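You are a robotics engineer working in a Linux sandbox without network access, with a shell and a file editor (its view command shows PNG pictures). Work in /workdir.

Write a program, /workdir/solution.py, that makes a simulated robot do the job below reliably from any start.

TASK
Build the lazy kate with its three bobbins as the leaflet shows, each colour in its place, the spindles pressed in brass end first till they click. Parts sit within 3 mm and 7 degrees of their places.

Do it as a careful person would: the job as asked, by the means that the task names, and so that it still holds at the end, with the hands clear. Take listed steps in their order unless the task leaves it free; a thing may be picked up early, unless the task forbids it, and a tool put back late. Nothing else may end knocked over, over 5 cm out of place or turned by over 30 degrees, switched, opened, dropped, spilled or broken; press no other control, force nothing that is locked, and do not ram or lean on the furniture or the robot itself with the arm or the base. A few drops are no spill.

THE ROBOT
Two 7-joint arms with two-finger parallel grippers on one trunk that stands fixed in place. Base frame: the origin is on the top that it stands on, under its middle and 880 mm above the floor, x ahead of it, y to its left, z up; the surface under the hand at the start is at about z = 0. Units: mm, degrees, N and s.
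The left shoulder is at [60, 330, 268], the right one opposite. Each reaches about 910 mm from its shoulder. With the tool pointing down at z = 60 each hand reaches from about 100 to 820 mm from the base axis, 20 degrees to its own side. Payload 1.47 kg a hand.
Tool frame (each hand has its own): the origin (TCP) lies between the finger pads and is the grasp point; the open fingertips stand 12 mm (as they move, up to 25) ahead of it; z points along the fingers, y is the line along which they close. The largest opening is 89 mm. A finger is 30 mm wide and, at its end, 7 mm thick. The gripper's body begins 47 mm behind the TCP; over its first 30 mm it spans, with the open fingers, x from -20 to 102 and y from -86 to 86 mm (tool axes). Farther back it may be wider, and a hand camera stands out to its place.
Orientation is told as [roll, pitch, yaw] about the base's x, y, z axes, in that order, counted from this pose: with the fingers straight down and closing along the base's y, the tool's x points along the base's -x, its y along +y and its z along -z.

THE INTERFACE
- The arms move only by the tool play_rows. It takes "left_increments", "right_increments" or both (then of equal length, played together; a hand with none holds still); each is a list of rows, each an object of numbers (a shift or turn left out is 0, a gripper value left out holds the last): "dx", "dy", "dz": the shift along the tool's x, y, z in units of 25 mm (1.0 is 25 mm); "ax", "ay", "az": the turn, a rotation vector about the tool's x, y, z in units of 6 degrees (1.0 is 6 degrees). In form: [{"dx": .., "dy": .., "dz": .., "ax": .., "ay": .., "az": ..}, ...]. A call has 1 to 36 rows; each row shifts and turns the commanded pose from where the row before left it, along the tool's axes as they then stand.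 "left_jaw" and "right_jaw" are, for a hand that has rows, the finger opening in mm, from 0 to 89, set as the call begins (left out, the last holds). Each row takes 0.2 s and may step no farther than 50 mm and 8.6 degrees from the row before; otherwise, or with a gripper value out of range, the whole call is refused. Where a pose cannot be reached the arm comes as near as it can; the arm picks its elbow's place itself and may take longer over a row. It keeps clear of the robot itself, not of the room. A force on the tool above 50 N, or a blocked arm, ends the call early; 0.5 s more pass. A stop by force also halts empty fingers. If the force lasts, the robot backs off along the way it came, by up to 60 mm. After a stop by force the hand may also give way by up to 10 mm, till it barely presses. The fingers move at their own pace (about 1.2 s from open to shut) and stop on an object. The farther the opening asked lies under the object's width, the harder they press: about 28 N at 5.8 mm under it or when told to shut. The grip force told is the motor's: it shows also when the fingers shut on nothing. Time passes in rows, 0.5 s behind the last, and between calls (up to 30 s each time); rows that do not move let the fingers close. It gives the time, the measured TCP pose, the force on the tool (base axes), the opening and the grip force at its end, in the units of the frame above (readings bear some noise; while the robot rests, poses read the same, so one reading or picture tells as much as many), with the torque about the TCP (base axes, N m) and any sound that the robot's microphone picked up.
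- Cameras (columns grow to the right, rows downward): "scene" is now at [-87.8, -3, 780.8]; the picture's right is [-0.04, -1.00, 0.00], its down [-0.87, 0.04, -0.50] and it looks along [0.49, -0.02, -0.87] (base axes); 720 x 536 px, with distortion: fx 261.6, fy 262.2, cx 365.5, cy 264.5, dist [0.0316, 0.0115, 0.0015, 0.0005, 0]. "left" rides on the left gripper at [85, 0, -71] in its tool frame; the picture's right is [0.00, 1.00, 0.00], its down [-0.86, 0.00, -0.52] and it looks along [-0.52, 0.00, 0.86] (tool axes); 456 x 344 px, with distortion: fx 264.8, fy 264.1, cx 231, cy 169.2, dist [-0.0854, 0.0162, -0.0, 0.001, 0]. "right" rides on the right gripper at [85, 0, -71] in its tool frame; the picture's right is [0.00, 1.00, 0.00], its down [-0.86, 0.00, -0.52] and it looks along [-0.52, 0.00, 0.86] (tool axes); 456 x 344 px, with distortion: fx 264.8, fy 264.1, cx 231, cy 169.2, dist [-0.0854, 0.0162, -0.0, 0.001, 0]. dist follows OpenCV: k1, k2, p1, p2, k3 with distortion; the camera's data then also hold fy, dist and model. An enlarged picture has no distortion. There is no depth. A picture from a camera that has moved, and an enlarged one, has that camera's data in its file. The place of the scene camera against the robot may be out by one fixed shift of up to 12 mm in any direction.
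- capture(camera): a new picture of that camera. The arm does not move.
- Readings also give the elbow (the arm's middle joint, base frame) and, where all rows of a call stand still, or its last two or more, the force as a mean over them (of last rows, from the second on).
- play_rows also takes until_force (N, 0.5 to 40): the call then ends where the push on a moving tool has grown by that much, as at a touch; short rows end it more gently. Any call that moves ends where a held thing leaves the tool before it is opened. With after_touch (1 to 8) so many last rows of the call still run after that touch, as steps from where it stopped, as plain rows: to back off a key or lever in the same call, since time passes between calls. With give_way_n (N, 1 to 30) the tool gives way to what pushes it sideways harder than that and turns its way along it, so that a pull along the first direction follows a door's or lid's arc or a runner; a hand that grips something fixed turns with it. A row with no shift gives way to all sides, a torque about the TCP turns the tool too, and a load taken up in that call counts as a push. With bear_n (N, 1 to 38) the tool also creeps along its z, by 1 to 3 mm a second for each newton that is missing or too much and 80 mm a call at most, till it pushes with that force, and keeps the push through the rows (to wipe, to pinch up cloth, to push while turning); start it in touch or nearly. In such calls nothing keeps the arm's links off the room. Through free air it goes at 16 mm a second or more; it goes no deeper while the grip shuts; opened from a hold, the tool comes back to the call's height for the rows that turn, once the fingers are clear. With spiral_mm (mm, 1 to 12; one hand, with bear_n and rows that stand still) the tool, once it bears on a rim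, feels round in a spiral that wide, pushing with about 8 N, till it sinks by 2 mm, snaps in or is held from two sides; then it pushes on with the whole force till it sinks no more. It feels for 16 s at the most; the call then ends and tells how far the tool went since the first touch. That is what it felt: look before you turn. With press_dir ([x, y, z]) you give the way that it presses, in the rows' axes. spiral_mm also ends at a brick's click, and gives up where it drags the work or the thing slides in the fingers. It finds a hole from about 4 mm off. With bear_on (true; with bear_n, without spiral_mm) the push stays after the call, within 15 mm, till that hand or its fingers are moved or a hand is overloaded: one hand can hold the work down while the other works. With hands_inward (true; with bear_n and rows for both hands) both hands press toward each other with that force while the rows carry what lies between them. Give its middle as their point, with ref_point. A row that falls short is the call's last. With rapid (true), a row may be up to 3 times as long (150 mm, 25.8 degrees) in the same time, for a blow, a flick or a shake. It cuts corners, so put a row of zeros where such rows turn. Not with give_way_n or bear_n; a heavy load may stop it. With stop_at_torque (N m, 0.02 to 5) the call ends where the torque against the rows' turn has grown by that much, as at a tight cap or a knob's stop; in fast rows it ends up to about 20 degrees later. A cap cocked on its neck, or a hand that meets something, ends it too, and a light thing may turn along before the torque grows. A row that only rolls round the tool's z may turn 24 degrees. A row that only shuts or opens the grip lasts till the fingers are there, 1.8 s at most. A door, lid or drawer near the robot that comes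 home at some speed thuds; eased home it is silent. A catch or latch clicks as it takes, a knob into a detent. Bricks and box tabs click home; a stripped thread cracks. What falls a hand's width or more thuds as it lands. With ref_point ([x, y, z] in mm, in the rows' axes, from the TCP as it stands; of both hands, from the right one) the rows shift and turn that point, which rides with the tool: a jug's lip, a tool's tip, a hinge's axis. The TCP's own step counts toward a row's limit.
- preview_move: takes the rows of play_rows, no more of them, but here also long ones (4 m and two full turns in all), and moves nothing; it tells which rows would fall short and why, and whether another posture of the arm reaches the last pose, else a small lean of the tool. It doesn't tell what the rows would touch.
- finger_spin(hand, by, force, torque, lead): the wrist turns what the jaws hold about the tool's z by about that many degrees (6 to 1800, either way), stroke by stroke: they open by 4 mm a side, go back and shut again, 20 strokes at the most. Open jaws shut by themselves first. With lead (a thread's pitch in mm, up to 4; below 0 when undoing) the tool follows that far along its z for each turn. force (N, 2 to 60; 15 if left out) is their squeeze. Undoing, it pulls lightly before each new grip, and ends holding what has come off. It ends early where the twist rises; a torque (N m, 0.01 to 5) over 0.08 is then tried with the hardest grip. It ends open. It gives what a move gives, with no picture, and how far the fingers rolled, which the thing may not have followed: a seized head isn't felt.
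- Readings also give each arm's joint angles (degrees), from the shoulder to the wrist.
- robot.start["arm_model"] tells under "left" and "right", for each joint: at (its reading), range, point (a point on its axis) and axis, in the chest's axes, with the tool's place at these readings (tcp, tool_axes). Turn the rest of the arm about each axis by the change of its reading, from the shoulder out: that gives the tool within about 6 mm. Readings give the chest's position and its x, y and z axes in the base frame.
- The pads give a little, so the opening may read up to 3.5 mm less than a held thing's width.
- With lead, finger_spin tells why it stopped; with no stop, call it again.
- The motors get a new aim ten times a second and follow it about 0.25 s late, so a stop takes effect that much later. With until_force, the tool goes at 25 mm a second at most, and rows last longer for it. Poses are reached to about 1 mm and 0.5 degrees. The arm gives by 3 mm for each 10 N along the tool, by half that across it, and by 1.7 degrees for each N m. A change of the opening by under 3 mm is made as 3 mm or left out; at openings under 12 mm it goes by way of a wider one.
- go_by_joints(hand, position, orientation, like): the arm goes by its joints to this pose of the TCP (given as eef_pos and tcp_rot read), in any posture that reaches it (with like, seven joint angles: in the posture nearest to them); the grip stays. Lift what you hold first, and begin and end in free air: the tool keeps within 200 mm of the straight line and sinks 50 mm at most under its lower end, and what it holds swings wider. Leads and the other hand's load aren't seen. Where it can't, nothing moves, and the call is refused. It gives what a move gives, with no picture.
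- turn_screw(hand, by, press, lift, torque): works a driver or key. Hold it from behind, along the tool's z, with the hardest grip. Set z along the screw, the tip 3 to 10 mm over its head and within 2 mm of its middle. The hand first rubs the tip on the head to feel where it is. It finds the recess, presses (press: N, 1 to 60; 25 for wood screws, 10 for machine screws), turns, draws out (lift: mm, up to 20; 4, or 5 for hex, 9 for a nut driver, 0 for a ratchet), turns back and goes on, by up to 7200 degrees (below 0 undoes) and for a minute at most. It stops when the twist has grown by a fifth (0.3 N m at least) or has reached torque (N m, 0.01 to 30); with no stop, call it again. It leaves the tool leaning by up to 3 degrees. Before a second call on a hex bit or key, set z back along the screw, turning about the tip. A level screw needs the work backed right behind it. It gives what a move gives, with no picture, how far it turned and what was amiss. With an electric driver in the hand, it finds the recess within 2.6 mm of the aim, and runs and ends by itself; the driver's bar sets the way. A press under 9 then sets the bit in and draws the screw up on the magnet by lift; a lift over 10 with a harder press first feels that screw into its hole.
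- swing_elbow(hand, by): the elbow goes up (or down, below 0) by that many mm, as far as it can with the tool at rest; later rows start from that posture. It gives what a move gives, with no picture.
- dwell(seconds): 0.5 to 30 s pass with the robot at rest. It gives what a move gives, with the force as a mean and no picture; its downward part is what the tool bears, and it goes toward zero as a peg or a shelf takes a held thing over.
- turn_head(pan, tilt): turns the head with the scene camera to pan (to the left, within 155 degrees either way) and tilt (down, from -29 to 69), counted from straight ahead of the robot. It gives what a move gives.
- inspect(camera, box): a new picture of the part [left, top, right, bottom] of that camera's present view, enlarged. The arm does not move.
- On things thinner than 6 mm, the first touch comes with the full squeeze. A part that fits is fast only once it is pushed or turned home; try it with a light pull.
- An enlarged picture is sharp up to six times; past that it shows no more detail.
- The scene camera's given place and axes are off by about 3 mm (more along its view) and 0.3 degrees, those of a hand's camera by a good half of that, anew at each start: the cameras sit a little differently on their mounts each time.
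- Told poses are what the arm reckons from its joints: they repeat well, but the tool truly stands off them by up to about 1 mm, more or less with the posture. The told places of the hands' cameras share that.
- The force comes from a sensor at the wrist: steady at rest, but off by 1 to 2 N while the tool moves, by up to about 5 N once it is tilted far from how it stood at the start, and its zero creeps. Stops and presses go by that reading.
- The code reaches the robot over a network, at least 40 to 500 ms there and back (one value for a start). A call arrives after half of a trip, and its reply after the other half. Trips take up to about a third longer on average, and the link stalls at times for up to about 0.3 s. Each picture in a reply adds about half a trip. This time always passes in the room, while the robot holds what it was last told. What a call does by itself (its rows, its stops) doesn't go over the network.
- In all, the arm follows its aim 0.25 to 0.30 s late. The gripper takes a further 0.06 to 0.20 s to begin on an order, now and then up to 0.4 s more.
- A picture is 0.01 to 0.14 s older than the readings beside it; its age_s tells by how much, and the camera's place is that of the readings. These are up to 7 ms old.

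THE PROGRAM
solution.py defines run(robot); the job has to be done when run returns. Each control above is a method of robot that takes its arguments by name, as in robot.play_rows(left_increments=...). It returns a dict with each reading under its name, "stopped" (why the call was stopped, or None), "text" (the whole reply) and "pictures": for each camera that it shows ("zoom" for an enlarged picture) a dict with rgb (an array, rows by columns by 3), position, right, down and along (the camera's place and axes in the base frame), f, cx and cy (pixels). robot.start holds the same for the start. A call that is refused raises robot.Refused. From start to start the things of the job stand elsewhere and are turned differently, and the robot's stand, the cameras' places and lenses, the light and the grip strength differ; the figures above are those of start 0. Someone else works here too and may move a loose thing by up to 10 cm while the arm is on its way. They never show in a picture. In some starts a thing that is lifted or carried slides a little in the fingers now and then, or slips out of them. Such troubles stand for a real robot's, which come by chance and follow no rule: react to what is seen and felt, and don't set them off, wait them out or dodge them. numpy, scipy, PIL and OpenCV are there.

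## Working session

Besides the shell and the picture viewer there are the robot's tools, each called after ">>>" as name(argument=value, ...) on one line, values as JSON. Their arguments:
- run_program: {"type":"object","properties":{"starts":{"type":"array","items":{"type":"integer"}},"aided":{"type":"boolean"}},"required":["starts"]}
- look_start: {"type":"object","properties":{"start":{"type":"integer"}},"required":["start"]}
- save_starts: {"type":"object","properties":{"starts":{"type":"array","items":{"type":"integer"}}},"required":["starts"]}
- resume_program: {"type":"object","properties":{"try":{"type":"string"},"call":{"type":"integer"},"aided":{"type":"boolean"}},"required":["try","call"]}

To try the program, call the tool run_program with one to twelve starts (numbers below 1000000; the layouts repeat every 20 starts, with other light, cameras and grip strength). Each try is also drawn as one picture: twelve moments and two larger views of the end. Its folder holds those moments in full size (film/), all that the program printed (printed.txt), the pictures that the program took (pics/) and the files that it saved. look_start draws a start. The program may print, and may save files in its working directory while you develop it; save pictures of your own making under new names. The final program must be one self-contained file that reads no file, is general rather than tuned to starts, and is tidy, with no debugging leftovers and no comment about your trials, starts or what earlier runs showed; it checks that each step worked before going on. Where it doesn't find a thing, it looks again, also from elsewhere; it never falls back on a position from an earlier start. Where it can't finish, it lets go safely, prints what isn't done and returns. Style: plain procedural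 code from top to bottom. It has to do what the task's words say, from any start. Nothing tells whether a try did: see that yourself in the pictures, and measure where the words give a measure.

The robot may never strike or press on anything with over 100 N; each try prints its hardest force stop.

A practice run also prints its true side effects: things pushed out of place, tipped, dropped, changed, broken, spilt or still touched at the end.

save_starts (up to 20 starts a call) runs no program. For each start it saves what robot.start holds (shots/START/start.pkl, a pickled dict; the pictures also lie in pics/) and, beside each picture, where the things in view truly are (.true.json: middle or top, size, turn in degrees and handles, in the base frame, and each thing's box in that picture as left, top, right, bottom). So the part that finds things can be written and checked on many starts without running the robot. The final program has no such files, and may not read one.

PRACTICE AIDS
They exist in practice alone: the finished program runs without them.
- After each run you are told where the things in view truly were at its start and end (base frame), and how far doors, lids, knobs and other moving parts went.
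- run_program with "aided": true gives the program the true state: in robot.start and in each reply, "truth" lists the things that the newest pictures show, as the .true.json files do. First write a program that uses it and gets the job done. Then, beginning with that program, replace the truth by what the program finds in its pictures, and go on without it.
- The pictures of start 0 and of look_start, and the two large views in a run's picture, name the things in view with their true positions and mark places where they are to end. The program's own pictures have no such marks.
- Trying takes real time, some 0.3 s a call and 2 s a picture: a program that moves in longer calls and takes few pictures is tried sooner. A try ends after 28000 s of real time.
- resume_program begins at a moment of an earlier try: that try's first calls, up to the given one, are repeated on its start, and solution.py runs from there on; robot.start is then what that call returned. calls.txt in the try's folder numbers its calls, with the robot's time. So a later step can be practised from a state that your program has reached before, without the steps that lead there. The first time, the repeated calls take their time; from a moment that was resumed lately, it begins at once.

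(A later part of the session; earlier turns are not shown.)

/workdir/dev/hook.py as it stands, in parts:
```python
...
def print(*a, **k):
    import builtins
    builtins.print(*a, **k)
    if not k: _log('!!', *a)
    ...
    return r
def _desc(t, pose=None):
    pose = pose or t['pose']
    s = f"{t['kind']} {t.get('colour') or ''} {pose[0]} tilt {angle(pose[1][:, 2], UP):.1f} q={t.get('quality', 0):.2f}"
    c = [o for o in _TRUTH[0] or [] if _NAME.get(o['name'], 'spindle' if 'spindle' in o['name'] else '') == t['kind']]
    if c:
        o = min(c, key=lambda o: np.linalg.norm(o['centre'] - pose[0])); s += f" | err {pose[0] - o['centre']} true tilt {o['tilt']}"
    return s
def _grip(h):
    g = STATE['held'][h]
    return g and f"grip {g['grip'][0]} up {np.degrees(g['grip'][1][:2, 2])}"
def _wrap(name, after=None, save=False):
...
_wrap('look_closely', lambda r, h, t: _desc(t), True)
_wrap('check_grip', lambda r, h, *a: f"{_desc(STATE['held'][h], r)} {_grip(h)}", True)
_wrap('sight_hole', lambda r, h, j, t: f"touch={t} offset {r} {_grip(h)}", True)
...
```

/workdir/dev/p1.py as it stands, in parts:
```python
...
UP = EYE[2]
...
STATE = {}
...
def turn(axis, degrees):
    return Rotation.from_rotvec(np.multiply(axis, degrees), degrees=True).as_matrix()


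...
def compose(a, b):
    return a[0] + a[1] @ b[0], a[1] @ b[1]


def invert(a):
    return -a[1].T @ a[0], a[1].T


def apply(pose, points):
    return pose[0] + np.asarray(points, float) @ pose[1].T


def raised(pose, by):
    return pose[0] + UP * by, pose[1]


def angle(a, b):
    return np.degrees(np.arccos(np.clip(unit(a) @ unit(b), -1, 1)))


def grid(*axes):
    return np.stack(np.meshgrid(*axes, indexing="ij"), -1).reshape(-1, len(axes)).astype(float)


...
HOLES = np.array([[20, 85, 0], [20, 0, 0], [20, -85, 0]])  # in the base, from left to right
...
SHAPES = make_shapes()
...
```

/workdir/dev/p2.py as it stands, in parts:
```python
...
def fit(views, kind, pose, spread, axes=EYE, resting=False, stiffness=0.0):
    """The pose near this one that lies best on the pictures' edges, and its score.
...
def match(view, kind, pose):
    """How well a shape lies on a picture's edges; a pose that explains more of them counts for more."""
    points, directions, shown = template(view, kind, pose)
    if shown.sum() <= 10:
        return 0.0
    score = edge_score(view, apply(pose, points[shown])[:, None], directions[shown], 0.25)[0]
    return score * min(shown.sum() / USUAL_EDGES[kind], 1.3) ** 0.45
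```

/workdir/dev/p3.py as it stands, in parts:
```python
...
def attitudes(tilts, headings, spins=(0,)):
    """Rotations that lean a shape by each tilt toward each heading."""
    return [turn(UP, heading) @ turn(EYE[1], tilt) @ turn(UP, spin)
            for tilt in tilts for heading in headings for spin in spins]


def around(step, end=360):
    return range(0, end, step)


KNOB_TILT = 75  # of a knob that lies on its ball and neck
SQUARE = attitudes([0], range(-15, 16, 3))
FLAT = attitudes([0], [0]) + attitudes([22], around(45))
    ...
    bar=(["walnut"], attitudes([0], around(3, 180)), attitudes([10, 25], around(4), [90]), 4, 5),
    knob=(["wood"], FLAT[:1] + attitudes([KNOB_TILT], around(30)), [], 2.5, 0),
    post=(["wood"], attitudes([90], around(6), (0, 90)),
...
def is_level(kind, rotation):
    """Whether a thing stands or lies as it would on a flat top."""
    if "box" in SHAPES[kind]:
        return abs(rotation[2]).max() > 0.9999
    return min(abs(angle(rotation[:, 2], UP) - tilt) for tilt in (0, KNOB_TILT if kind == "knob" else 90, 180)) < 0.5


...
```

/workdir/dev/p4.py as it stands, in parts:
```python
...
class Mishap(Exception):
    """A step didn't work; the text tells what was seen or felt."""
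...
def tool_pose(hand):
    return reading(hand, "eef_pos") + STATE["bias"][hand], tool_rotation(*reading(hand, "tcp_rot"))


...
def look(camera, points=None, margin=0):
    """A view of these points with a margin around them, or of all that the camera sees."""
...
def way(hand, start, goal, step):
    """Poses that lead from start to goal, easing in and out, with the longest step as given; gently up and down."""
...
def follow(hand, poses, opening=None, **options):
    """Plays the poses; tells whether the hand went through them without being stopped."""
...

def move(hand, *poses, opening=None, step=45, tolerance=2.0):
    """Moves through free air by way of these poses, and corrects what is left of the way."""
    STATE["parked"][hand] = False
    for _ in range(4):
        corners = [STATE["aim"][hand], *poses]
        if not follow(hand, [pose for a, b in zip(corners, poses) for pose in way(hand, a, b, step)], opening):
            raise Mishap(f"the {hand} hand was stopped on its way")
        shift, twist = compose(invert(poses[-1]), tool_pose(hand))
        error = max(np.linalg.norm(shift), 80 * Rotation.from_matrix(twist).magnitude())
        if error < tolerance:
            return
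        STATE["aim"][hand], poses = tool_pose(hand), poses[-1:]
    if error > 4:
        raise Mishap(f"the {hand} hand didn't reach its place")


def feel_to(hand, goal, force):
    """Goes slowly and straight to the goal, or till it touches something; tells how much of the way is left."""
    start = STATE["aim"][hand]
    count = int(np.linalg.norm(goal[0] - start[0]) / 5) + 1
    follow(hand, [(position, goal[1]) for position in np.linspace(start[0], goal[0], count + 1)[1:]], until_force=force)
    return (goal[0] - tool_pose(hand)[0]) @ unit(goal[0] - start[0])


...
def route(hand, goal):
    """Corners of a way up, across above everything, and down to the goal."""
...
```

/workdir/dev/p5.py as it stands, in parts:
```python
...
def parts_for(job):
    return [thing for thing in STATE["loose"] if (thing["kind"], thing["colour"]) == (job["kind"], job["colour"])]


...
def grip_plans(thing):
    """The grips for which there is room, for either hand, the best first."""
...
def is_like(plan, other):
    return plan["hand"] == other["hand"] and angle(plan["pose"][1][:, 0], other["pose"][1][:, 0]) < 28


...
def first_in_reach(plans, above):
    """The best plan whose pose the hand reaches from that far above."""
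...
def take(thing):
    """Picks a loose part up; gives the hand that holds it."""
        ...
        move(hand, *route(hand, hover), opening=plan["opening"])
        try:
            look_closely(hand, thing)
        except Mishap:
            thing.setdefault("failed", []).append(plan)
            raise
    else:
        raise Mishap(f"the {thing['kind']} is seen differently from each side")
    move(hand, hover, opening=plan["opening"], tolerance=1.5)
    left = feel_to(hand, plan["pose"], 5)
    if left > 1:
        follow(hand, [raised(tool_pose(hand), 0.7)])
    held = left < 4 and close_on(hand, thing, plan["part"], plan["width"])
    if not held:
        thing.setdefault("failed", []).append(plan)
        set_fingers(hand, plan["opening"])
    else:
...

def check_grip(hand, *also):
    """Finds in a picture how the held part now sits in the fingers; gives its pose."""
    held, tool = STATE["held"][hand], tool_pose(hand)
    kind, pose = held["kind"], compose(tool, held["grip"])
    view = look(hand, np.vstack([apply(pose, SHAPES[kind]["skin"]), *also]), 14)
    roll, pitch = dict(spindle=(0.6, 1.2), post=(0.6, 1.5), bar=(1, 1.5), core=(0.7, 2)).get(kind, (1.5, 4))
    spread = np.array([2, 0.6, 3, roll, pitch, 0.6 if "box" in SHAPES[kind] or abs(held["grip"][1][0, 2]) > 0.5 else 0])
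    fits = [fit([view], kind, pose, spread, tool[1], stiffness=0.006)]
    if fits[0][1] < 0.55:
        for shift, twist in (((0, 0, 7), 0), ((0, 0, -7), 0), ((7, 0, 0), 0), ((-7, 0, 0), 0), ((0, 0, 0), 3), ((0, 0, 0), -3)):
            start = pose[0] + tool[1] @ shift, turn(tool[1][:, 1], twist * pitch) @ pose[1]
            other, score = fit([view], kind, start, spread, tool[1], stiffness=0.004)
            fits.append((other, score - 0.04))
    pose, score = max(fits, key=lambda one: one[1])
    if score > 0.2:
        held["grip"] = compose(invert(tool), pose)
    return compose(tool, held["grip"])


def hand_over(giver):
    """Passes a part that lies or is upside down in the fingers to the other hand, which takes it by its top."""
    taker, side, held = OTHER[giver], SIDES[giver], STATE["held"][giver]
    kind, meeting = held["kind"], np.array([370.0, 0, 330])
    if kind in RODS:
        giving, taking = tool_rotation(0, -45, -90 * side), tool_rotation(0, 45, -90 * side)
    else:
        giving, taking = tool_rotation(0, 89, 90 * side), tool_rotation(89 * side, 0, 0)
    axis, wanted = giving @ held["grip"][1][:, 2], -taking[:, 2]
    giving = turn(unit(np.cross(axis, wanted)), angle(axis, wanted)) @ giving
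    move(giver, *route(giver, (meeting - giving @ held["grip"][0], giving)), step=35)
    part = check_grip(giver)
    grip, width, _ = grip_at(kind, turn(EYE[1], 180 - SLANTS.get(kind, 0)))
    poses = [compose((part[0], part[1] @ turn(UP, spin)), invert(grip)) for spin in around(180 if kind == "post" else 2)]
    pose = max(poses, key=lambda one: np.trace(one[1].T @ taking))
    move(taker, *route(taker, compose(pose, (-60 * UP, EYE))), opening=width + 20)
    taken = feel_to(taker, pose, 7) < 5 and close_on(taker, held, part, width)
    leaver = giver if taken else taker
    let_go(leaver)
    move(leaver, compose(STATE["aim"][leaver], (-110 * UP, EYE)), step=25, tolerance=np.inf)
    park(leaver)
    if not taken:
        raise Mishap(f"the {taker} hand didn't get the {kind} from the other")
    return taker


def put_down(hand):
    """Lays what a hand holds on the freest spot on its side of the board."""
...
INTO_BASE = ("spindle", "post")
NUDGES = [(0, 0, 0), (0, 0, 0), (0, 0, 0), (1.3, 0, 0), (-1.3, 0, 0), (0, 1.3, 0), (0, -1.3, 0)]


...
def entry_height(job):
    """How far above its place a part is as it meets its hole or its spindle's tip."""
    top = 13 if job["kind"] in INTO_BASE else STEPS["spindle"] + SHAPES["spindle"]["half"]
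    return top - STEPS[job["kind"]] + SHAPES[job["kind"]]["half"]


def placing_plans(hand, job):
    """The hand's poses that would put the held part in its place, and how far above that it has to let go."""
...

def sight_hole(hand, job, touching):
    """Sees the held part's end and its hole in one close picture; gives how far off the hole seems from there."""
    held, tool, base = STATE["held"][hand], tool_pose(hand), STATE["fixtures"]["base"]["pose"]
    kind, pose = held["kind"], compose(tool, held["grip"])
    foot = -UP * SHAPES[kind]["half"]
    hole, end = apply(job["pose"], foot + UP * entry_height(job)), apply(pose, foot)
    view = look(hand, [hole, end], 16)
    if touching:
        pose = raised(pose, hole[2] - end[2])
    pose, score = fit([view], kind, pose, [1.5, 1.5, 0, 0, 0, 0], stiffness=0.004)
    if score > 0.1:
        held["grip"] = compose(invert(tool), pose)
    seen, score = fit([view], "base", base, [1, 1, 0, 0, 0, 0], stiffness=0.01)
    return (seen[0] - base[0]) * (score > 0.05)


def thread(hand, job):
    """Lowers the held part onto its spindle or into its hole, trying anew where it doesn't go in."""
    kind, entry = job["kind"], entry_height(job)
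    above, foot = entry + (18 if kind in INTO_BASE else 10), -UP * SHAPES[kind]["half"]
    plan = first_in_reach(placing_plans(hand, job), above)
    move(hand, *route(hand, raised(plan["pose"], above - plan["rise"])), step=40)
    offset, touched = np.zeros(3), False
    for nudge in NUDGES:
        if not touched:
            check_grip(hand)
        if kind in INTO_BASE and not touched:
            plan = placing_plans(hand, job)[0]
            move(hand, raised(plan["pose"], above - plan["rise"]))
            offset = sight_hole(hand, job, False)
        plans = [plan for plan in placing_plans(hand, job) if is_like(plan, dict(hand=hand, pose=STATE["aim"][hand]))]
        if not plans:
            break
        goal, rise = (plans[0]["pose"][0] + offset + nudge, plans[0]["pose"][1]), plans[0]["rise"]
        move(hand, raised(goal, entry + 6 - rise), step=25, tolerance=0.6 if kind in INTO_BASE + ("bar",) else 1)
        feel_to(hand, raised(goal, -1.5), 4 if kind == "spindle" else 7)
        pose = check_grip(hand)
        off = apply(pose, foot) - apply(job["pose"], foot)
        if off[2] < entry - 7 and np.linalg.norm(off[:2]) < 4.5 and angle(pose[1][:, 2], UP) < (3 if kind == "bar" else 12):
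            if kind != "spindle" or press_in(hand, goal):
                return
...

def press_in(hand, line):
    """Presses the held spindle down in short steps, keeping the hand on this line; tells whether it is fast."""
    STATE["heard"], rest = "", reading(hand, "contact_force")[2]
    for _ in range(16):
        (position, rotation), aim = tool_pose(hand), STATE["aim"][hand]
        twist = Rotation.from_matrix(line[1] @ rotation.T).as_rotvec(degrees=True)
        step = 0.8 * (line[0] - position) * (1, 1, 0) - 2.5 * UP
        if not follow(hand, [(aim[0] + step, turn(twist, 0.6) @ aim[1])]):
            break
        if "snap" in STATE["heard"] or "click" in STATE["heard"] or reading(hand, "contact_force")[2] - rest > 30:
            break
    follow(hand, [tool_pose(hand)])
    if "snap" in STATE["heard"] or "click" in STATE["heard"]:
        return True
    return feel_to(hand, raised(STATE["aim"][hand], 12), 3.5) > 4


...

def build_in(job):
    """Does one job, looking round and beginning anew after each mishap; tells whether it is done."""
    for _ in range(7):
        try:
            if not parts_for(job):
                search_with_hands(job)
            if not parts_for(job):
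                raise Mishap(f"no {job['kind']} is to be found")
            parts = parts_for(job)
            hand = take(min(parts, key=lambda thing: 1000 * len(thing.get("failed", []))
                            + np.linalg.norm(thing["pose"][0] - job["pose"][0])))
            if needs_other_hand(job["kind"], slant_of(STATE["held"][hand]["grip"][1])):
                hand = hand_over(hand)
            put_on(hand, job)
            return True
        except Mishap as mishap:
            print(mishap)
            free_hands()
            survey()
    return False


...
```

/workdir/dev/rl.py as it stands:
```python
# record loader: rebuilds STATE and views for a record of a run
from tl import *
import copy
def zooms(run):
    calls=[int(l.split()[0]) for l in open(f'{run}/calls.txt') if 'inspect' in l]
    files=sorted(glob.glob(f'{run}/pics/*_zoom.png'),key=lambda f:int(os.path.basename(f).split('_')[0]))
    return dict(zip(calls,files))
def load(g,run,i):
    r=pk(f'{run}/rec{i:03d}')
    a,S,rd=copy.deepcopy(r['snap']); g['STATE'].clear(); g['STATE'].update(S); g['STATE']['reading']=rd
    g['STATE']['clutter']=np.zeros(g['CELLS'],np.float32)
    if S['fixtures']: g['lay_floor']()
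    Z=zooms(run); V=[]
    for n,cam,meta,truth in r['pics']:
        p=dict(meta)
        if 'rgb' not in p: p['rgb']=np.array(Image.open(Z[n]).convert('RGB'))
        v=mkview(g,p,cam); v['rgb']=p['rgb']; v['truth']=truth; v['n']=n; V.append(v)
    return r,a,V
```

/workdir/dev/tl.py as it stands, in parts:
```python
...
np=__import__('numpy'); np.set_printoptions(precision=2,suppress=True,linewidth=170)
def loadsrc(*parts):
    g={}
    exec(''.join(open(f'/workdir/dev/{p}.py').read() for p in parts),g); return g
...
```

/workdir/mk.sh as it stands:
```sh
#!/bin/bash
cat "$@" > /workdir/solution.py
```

View /workdir/runs/017_start100/film.png

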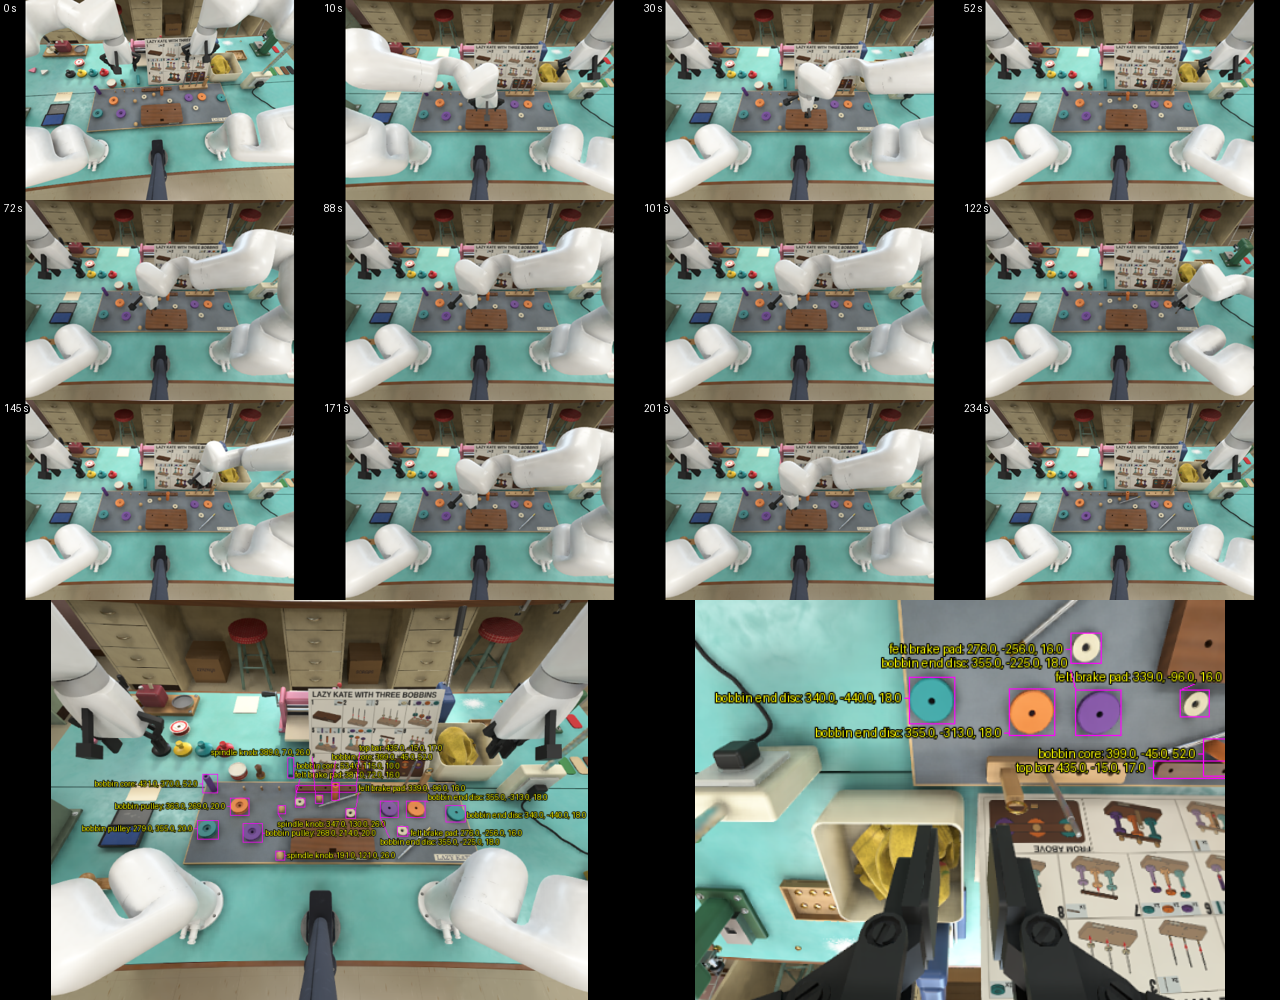

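```bash
cd /workdir && python3 - <<'E'
import re
def sub(f,a,b):
    s=open(f).read(); assert s.count(a)==1,(f,a,s.count(a)); open(f,'w').write(s.replace(a,b))
sub('dev/p4.py','''def move(hand, *poses, opening=None, step=45, tolerance=2.0):
    """Moves through free air by way of these poses, and corrects what is left of the way."""
    STATE["parked"][hand] = False
    for _ in range(4):
        corners = [STATE["aim"][hand], *poses]
        if not follow(hand, [pose for a, b in zip(corners, poses) for pose in way(hand, a, b, step)], opening):
            raise Mishap(f"the {hand} hand was stopped on its way")
        shift, twist = compose(invert(poses[-1]), tool_pose(hand))
        error = max(np.linalg.norm(shift), 80 * Rotation.from_matrix(twist).magnitude())
        if error < tolerance:
            return
        STATE["aim"][hand], poses = tool_pose(hand), poses[-1:]
    if error > 4:
        raise Mishap(f"the {hand} hand didn't reach its place")
''','''def move(hand, *poses, opening=None, step=45, tolerance=3.5):
    """Moves through free air by way of these poses, and makes up for what is left of the way."""
    STATE["parked"][hand] = False
    for _ in range(4):
        corners = [STATE["aim"][hand], *poses]
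        if not follow(hand, [pose for a, b in zip(corners, poses) for pose in way(hand, a, b, step)], opening):
            raise Mishap(f"the {hand} hand was stopped on its way")
        shift, twist = compose(invert(poses[-1]), tool_pose(hand))
        if max(np.linalg.norm(shift), 100 * Rotation.from_matrix(twist).magnitude()) < tolerance:
            return
        STATE["aim"][hand], poses = tool_pose(hand), poses[-1:]
    raise Mishap(f"the {hand} hand didn't reach its place")


def line_up(hand, goal, points, tolerance):
    """Moves to the goal, and edges on till these points of the tool stand right over their places."""
    move(hand, goal, step=25)
    for _ in range(4):
        misses = (apply(goal, points) - apply(tool_pose(hand), points)) * (1, 1, 0)
        if np.linalg.norm(misses, axis=1).max() < tolerance:
            return
        position, rotation = STATE["aim"][hand]
        yaw = Rotation.from_matrix(goal[1] @ tool_pose(hand)[1].T).as_rotvec(degrees=True)[2] * (len(points) > 1)
        follow(hand, [(position + 0.6 * misses.mean(0), turn(UP, 0.6 * yaw) @ rotation)])
''')
sub('dev/p3.py','''KNOB_TILT = 75  # of a knob that lies on its ball and neck
''','')
sub('dev/p3.py','attitudes([KNOB_TILT], around(30)), []','attitudes([90], around(30)), attitudes([70], around(30))')
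sub('dev/p3.py','''for tilt in (0, KNOB_TILT if kind == "knob" else 90, 180))''','''for tilt in (0, 90, 180))''')

s=open('dev/p5.py').read()
a=s.index('def check_grip'); b=s.index('def hand_over')
s=s[:a]+'''def check_grip(hand, margin=0.0):
    """Finds in a picture how the held part now sits in the fingers; gives its pose.

    The grip known so far stands unless another fits better by the margin.
    """
    held, tool = STATE["held"][hand], tool_pose(hand)
    kind, pose = held["kind"], compose(tool, held["grip"])
    view = look(hand, apply(pose, SHAPES[kind]["skin"]), 14)
    roll, pitch = dict(spindle=(0.5, 1), post=(0.6, 1.5), bar=(1, 1.5), core=(0.7, 2)).get(kind, (1.5, 4))
    twist = 0.6 * ("box" in SHAPES[kind] or abs(held["grip"][1][0, 2]) > 0.5)
    spread = np.array([2, 0.6, 0 if kind == "spindle" else 3, roll, pitch, twist])
    fits = [fit([view], kind, pose, spread, tool[1], stiffness=0.006)]
    if fits[0][1] < 0.55:
        for x, z, lean in ((0, 7, 0), (0, -7, 0), (7, 0, 0), (-7, 0, 0), (0, 0, 3), (0, 0, -3)):
            start = apply(tool, held["grip"][0] + (x, 0, z)), turn(tool[1][:, 1], lean * pitch) @ pose[1]
            other, score = fit([view], kind, start, spread, tool[1], stiffness=0.004)
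            fits.append((other, score - 0.06))
    best, score = max(fits, key=lambda one: one[1])
    if score > max(0.2, match(view, kind, pose) + margin):
        held["grip"] = compose(invert(tool), best)
    return compose(tool, held["grip"])


'''+s[b:]
a=s.index('def sight_hole'); b=s.index('def press_in')
s=s[:a]+'''def sight_hole(hand, job, touching):
    """Corrects the grip from a close picture of the held part's end; gives how far off its hole seems from there."""
    held, tool, base = STATE["held"][hand], tool_pose(hand), STATE["fixtures"]["base"]["pose"]
    kind, pose = held["kind"], compose(tool, held["grip"])
    foot = -UP * SHAPES[kind]["half"]
    hole, end = apply(job["pose"], foot + UP * entry_height(job)), apply(pose, foot)
    view = look(hand, [hole, end], 16)
    if touching:
        pose = raised(pose, hole[2] - end[2])
    pose, score = fit([view], kind, pose, [1.5, 1.5, 0, 0, 0, 0], stiffness=0.004)
    if score > 0.1:
        held["grip"] = compose(invert(tool), pose)
    seen, score = fit([view], "base", base, [1, 1, 0, 0, 0, 0], stiffness=0.01)
    return (seen[0] - base[0]) * (score > 0.05)


def seat_for(hand, job, offset):
    """The pose near the hand's present one that would put the held part home, and how far above it the hand ends."""
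    for plan in placing_plans(hand, job):
        if is_like(plan, dict(hand=hand, pose=STATE["aim"][hand])):
            return (plan["pose"][0] + offset - UP * plan["rise"], plan["pose"][1]), plan["rise"]
    raise Mishap(f"the {job['kind']} has turned in the fingers")


def thread(hand, job):
    """Lowers the held part onto its spindle or into its hole, trying anew where it doesn't go in."""
    kind, entry, held = job["kind"], entry_height(job), STATE["held"][hand]
    above, foot = entry + (18 if kind in INTO_BASE else 10), -UP * SHAPES[kind]["half"]
    mouths = foot + (HOLES * (0, 1, 0) if kind == "bar" else [(0, 0, 0)])
    plan = first_in_reach(placing_plans(hand, job), above)
    move(hand, *route(hand, raised(plan["pose"], above - plan["rise"])), step=40)
    offset, touching = np.zeros(3), False
    for attempt, nudge in enumerate(NUDGES):
        if not touching:
            check_grip(hand)
        if kind in INTO_BASE and not touching:
            move(hand, raised(seat_for(hand, job, 0)[0], above))
            offset = sight_hole(hand, job, False)
        seat, rise = seat_for(hand, job, offset + nudge)
        line_up(hand, raised(seat, entry + 5), apply(held["grip"], mouths), PLAY.get(kind, 1.6))
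        feel_to(hand, raised(STATE["aim"][hand], rise - entry - 6.5), 4 if kind == "spindle" else 7)
        pose = compose(tool_pose(hand), held["grip"]) if kind == "spindle" else check_grip(hand, 0.12)
        off = apply(pose, foot) - apply(job["pose"], foot)
        if off[2] < entry - 7 and np.linalg.norm(off[:2]) < 6 and angle(pose[1][:, 2], UP) < (3 if kind == "bar" else 14):
            if kind != "spindle" or press_in(hand, seat):
                return
        touching = kind in INTO_BASE and abs(off[2] - entry) < 7 and attempt % 4 < 3
        if touching:
            sight_hole(hand, job, True)
        move(hand, raised(STATE["aim"][hand], (entry + 8 if touching else above) - min(off[2], entry)), step=25)
    raise Mishap(f"the {kind} doesn't go in")


'''+s[b:]
open('dev/p5.py','w').write(s)
sub('dev/p5.py','''NUDGES = [(0, 0, 0), (0, 0, 0), (0, 0, 0), (1.3, 0, 0), (-1.3, 0, 0), (0, 1.3, 0), (0, -1.3, 0)]
''','''PLAY = dict(spindle=0.6, post=0.7, bar=0.8, knob=1.2)  # how closely a part is lined up
NUDGES = [(0, 0, 0)] * 4 + [(1.2, 0, 0), (-1.2, 0, 0), (0, 1.2, 0), (0, -1.2, 0)] + 1.6 * grid((-1, 1), (-1, 1), [0]).tolist()
'''.replace("1.6 * grid((-1, 1), (-1, 1), [0]).tolist()","list(grid((-1.5, 1.5), (-1.5, 1.5), [0]))"))
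sub('dev/p5.py','move(hand, hover, opening=plan["opening"], tolerance=1.5)','move(hand, hover, opening=plan["opening"], tolerance=2.5)')
E
grep -n "LYING_GRIP\|grip_at" dev/p5.py
```

```text
116:LYING_GRIP_HEIGHTS = dict(spindle=-14, core=-17, post=-36)  # these leave room for the other hand
141:def grip_at(kind, rotation):
145:    point = UP * (LYING_GRIP_HEIGHTS if lying else GRIP_HEIGHTS).get(kind, 0)
167:                    grip, width, bite = grip_at(kind, tool.T @ own)
333:    grip, width, _ = grip_at(kind, turn(EYE[1], 180 - SLANTS.get(kind, 0)))
```

```bash
cd /workdir && python3 - <<'E'
def sub(f,a,b):
    s=open(f).read(); assert s.count(a)==1,(f,a,s.count(a)); open(f,'w').write(s.replace(a,b))
sub('dev/p5.py','touching = kind in INTO_BASE and abs(off[2] - entry) < 7 and attempt % 4 < 3','touching = kind in INTO_BASE and off[2] > entry - 7 and attempt % 4 < 3')
sub('dev/p5.py','''def build_in(job):''','''def choose_part(job):
    """The handiest of the parts for a job; if none can be gripped, a part that is in the way is laid aside."""
    parts = sorted(parts_for(job), key=lambda thing: 1000 * len(thing.get("failed", []))
                   + np.linalg.norm(thing["pose"][0] - job["pose"][0]))
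    if not parts:
        raise Mishap(f"no {job['kind']} is to be found")
    for part in parts:
        if grip_plans(part):
            return part
    for other in sorted(STATE["loose"], key=lambda thing: np.linalg.norm(thing["pose"][0] - part["pose"][0])):
        if np.linalg.norm(other["pose"][0] - part["pose"][0]) < 110 and not other.get("racked") and grip_plans(other):
            put_down(take(other))
            break
    raise Mishap(f"there was no room to grip the {job['kind']}")


def build_in(job):''')
sub('dev/p5.py','''            if not parts_for(job):
                raise Mishap(f"no {job['kind']} is to be found")
            parts = parts_for(job)
            hand = take(min(parts, key=lambda thing: 1000 * len(thing.get("failed", []))
                            + np.linalg.norm(thing["pose"][0] - job["pose"][0])))
''','''            hand = take(choose_part(job))
''')
sub('dev/hook.py',"""_wrap('check_grip', lambda r, h, *a: f"{_desc(STATE['held'][h], r)} {_grip(h)}", True)""","""_wrap('check_grip', lambda r, h, *a: f"{_desc(dict(STATE['held'][h], quality=_FIT[0]), r)} {_grip(h)}", True)""")
sub('dev/hook.py',"""def _desc(t""","""_fit = fit; _FIT = [0]
def fit(*a, **k):
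    r = _fit(*a, **k); _FIT[0] = r[1]; return r
def _desc(t""")
E
cat > dev/u2.py <<'E'
from rl import *
g=loadsrc('p1','p2','p3','p4','p5'); run='/workdir/runs/017_start100'
for run in ('/workdir/runs/017_start100','/workdir/runs/017_start115'):
  for i in (3,25,8):
    r,a,V=load(g,run,i); S=g['STATE']
    if r['name']!='check_grip': continue
    h=a[0]; S['held'][h]['grip']=(S['held'][h]['grip'][0]*(i!=8)+np.array([0,0,36.4])*(i==8),S['held'][h]['grip'][1])
    g['look']=lambda *a:V[0]
    p0=g['compose'](g['tool_pose'](h),S['held'][h]['grip']); f0=g['apply'](S['held'][h]['grip'],[0,0,-78])
    p=g['check_grip'](h); print(i,S['held'][h]['grip'][0],f0,g['apply'](S['held'][h]['grip'],[0,0,-78]),g['match'](V[0],'spindle',p0),g['match'](V[0],'spindle',p))
E
cd dev; python3 u2.py; cd ..; ./mk.sh dev/p[1-5].py dev/hook.py
```

```text
3 [-1.97 -0.28 36.4 ] [  1.08  -0.18 114.4 ] [ -1.39  -0.32 114.4 ] 0.36404842465109744 0.4906825283740589
25 [-1.33 -0.51 35.4 ] [  1.46  -0.1  113.4 ] [ -1.19  -0.34 113.4 ] 0.26680440297063424 0.5069527669166294
8 [-1.45 -0.16 36.4 ] [ -2.67  -0.39 114.35] [ -2.92  -0.34 114.39] 0.45004069824784626 0.503948251211738
3 [-0.95  0.39 34.7 ] [  1.35   0.4  112.69] [ -0.97   0.29 112.7 ] 0.3982831632955467 0.5063087744280382
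8 [-1.35  0.11 36.4 ] [ -2.88  -0.65 114.34] [ -2.93  -0.09 114.38] 0.36539740943901683 0.46968134536413597
```

>>> run_program(starts=[120,122,127,135], aided=true)

```text
start 120: the program ran to its end; ended at 435 s after 251 calls; force stops 5, the hardest at 77 N; side effects: none; picture: runs/018_start120/film.png
truly, at the start (base frame, mm): felt brake pad middle [381.0, 72.0, 16.0], turned 70.0 degrees; bobbin pulley middle [279.0, 355.0, 20.0], turned -90.0 degrees; bobbin core middle [534.0, 115.0, 10.0], turned -85.0 degrees; bobbin end disc middle [340.0, -440.0, 18.0], turned -105.0 degrees; spindle knob middle [347.0, 130.0, 26.0], turned 70.0 degrees; felt brake pad middle [276.0, -256.0, 16.0], turned 98.0 degrees; bobbin pulley middle [363.0, 269.0, 20.0], turned 88.0 degrees; bobbin core middle [395.0, -47.0, 52.0], turned -101.0 degrees; bobbin end disc middle [355.0, -313.0, 18.0], turned -90.0 degrees; spindle knob middle [191.0, 121.0, 26.0], turned -124.0 degrees; felt brake pad middle [339.0, -96.0, 16.0], turned -80.0 degrees; bobbin pulley middle [268.0, 214.0, 20.0], turned -171.0 degrees; bobbin core middle [431.0, 370.0, 52.0], turned 31.0 degrees; bobbin end disc middle [355.0, -225.0, 18.0], turned -90.0 degrees; spindle knob middle [389.0, 7.0, 26.0], turned -87.0 degrees; top bar middle [435.0, -15.0, 17.0], turned -90.0 degrees
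truly, at the end (base frame, mm): felt brake pad middle [264.0, 51.0, 42.0], turned 45.0 degrees; bobbin pulley middle [279.0, 355.0, 20.0], turned -90.0 degrees; bobbin core middle [534.0, 115.0, 10.0], turned -85.0 degrees; bobbin end disc middle [340.0, -440.0, 18.0], turned -105.0 degrees; spindle knob middle [347.0, 130.0, 26.0], turned 70.0 degrees; felt brake pad middle [264.0, -34.0, 50.0], turned 118.0 degrees; bobbin pulley middle [363.0, 269.0, 20.0], turned 88.0 degrees; bobbin core middle [395.0, -47.0, 52.0], turned -101.0 degrees; bobbin end disc middle [355.0, -313.0, 18.0], turned -90.0 degrees; spindle knob middle [191.0, 121.0, 26.0], turned -124.0 degrees; felt brake pad middle [265.0, -35.0, 42.0], turned -13.0 degrees; bobbin pulley middle [268.0, 214.0, 20.0], turned -171.0 degrees; bobbin core middle [431.0, 370.0, 52.0], turned 31.0 degrees; bobbin end disc middle [355.0, -225.0, 18.0], turned -90.0 degrees; spindle knob middle [389.0, 7.0, 26.0], turned -87.0 degrees; top bar middle [435.0, -15.0, 17.0], turned -90.0 degrees
the pad isn't in its place
the pad isn't in its place
the right hand was stopped on its way
the right hand was stopped on its way
the right hand was stopped on its way
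the right hand was stopped on its way
the right hand was stopped on its way
the right hand was stopped on its way
Not built in: pad, pad, teal pulley, orange pulley, purple pulley, teal core, orange core, purple core, teal disc, orange disc, purple disc, bar, knob, knob, knob, post

start 122: the program ran to its end; ended at 486 s after 276 calls; force stops 3, the hardest at 69 N; side effects: none; picture: runs/018_start122/film.png
truly, at the start (base frame, mm): felt brake pad middle [210.0, 124.0, 16.0], turned -97.0 degrees; bobbin pulley middle [310.0, 246.0, 20.0], turned -89.0 degrees; bobbin core middle [431.0, 338.0, 52.0], turned 171.0 degrees; bobbin end disc middle [371.0, -419.0, 18.0], turned -136.0 degrees; spindle knob middle [360.0, 390.0, 26.0], turned -140.0 degrees; felt brake pad middle [363.0, -76.0, 16.0], turned -88.0 degrees; bobbin pulley middle [298.0, 363.0, 20.0], turned -174.0 degrees; bobbin core middle [381.0, 268.0, 52.0], turned -75.0 degrees; bobbin end disc middle [384.0, -295.0, 18.0], turned -93.0 degrees; spindle knob middle [420.0, 122.0, 26.0], turned 74.0 degrees; felt brake pad middle [337.0, -208.0, 16.0], turned 50.0 degrees; bobbin pulley middle [334.0, 149.0, 20.0], turned 162.0 degrees; bobbin core middle [234.0, 173.0, 52.0], turned -46.0 degrees; bobbin end disc middle [282.0, -347.0, 18.0], turned -96.0 degrees; spindle knob middle [199.0, -237.0, 26.0], turned 56.0 degrees; top bar middle [435.0, -15.0, 17.0], turned -90.0 degrees
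truly, at the end (base frame, mm): felt brake pad middle [266.0, 50.0, 42.0], turned -98.0 degrees; bobbin pulley middle [310.0, 246.0, 20.0], turned -89.0 degrees; bobbin core middle [431.0, 338.0, 52.0], turned 171.0 degrees; bobbin end disc middle [371.0, -419.0, 18.0], turned -136.0 degrees; spindle knob middle [360.0, 390.0, 26.0], turned -140.0 degrees; felt brake pad middle [266.0, -35.0, 42.0], turned -101.0 degrees; bobbin pulley middle [298.0, 363.0, 20.0], turned -174.0 degrees; bobbin core middle [381.0, 268.0, 52.0], turned -75.0 degrees; bobbin end disc middle [384.0, -295.0, 18.0], turned -93.0 degrees; spindle knob middle [420.0, 122.0, 26.0], turned 74.0 degrees; felt brake pad middle [266.0, -35.0, 50.0], turned 36.0 degrees; bobbin pulley middle [334.0, 149.0, 20.0], turned 162.0 degrees; bobbin core middle [234.0, 173.0, 52.0], turned -46.0 degrees; bobbin end disc middle [282.0, -347.0, 18.0], turned -96.0 degrees; spindle knob middle [199.0, -237.0, 26.0], turned 56.0 degrees; top bar middle [435.0, -15.0, 17.0], turned -90.0 degrees
the pad isn't in its place
the pad isn't in its place
the right hand was stopped on its way
the hand finds no room or doesn't reach
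the right hand was stopped on its way
the hand finds no room or doesn't reach
the hand finds no room or doesn't reach
Not built in: pad, pad, teal pulley, orange pulley, purple pulley, teal core, orange core, purple core, teal disc, orange disc, purple disc, bar, knob, knob, knob, post

start 127: the program ran to its end; ended at 397 s after 316 calls; force stops 0; side effects: none; picture: runs/018_start127/film.png
truly, at the start (base frame, mm): felt brake pad middle [295.0, 218.0, 16.0], turned -163.0 degrees; bobbin pulley middle [335.0, 125.0, 20.0], turned -2.0 degrees; bobbin core middle [390.0, 132.0, 52.0], turned 35.0 degrees; bobbin end disc middle [333.0, -567.0, 18.0], turned -25.0 degrees; spindle knob middle [417.0, 238.0, 26.0], turned -69.0 degrees; felt brake pad middle [350.0, -40.0, 16.0], turned -162.0 degrees; bobbin pulley middle [355.0, 231.0, 20.0], turned -90.0 degrees; bobbin core middle [194.0, 23.0, 52.0], turned -95.0 degrees; bobbin end disc middle [424.0, -533.0, 18.0], turned 127.0 degrees; spindle knob middle [347.0, -235.0, 26.0], turned 135.0 degrees; felt brake pad middle [478.0, 64.0, 11.0], turned -150.0 degrees; bobbin pulley middle [375.0, 314.0, 17.0], turned -132.0 degrees; bobbin core middle [336.0, 10.0, 52.0], turned -70.0 degrees; bobbin end disc middle [371.0, -340.0, 18.0], turned 89.0 degrees; spindle knob middle [341.0, -129.0, 26.0], turned -76.0 degrees; top bar middle [435.0, -115.0, 17.0], turned -90.0 degrees
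truly, at the end (base frame, mm): felt brake pad middle [264.0, -49.0, 42.0], turned -154.0 degrees; bobbin pulley middle [335.0, 125.0, 20.0], turned -2.0 degrees; bobbin core middle [390.0, 132.0, 52.0], turned 35.0 degrees; bobbin end disc middle [333.0, -567.0, 18.0], turned -25.0 degrees; spindle knob middle [417.0, 238.0, 26.0], turned -69.0 degrees; felt brake pad middle [265.0, -134.0, 49.0], turned 86.0 degrees; bobbin pulley middle [355.0, 231.0, 20.0], turned -90.0 degrees; bobbin core middle [194.0, 23.0, 52.0], turned -95.0 degrees; bobbin end disc middle [424.0, -533.0, 18.0], turned 127.0 degrees; spindle knob middle [347.0, -235.0, 26.0], turned 135.0 degrees; felt brake pad middle [272.0, -116.0, 42.0], turned 14.0 degrees; bobbin pulley middle [375.0, 314.0, 17.0], turned -132.0 degrees; bobbin core middle [336.0, 10.0, 52.0], turned -70.0 degrees; bobbin end disc middle [371.0, -340.0, 18.0], turned 89.0 degrees; spindle knob middle [341.0, -129.0, 26.0], turned -76.0 degrees; top bar middle [435.0, -115.0, 17.0], turned -90.0 degrees
the fingers didn't get the pad
the pad isn't in its place
the pad doesn't go in
the pad isn't in its place
the hand finds no room or doesn't reach
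the hand finds no room or doesn't reach
the hand finds no room or doesn't reach
the hand finds no room or doesn't reach
the hand finds no room or doesn't reach
Not built in: pad, pad, teal pulley, orange pulley, purple pulley, teal core, orange core, purple core, teal disc, orange disc, purple disc, bar, knob, knob, knob, post

start 135: the program ran to its end; ended at 1103 s after 872 calls; force stops 0; side effects: none; picture: runs/018_start135/film.png
truly, at the start (base frame, mm): felt brake pad middle [389.0, 87.0, 16.0], turned -53.0 degrees; bobbin pulley middle [364.0, 218.0, 20.0], turned -145.0 degrees; bobbin core middle [408.0, 138.0, 52.0], turned -85.0 degrees; bobbin end disc middle [324.0, -405.0, 18.0], turned -114.0 degrees; spindle knob middle [536.0, 108.0, 11.0], turned 123.0 degrees; felt brake pad middle [202.0, 155.0, 16.0], turned -166.0 degrees; bobbin pulley middle [343.0, 368.0, 20.0], turned -171.0 degrees; bobbin core middle [250.0, 137.0, 52.0], turned -3.0 degrees; bobbin end disc middle [411.0, -401.0, 18.0], turned 82.0 degrees; spindle knob middle [197.0, -227.0, 26.0], turned 41.0 degrees; felt brake pad middle [326.0, -321.0, 16.0], turned 156.0 degrees; bobbin pulley middle [274.0, 244.0, 20.0], turned -4.0 degrees; bobbin core middle [412.0, 319.0, 52.0], turned -35.0 degrees; bobbin end disc middle [355.0, -225.0, 18.0], turned -90.0 degrees; spindle knob middle [297.0, -212.0, 26.0], turned 86.0 degrees; top bar middle [435.0, -15.0, 17.0], turned -90.0 degrees
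truly, at the end (base frame, mm): felt brake pad middle [264.0, -35.0, 42.0], turned 20.0 degrees; bobbin pulley middle [264.0, 50.0, 54.0], turned -140.0 degrees; bobbin core middle [263.0, 50.0, 97.0], turned -82.0 degrees; bobbin end disc middle [263.0, 50.0, 137.0], turned -112.0 degrees; spindle knob middle [233.0, 207.0, 23.0], turned 144.0 degrees; bobbin pulley middle [264.0, -35.0, 54.0], turned -168.0 degrees; bobbin core middle [264.0, -35.0, 97.0], turned -89.0 degrees; bobbin end disc middle [264.0, -35.0, 137.0], turned 102.0 degrees; spindle knob middle [197.0, -227.0, 26.0], turned 41.0 degrees; bobbin pulley middle [265.0, -120.0, 54.0], turned 14.0 degrees; bobbin core middle [265.0, -120.0, 97.0], turned -37.0 degrees; bobbin end disc middle [265.0, -120.0, 137.0], turned -93.0 degrees; spindle knob middle [279.0, -287.0, 26.0], turned 140.0 degrees; top bar middle [265.0, -35.0, 155.0], turned -90.0 degrees; yarn guide post middle [435.0, -340.0, 74.0], turned -90.0 degrees; steel spindle middle [263.0, 50.0, 100.0], turned -90.0 degrees
the fingers didn't get the disc
the knob doesn't go in
the knob doesn't go in
the knob doesn't go in
the knob doesn't go in
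the knob is seen differently from each side
the knob has turned in the fingers
the fingers didn't get the knob
Not built in: knob, knob, knob, post
```

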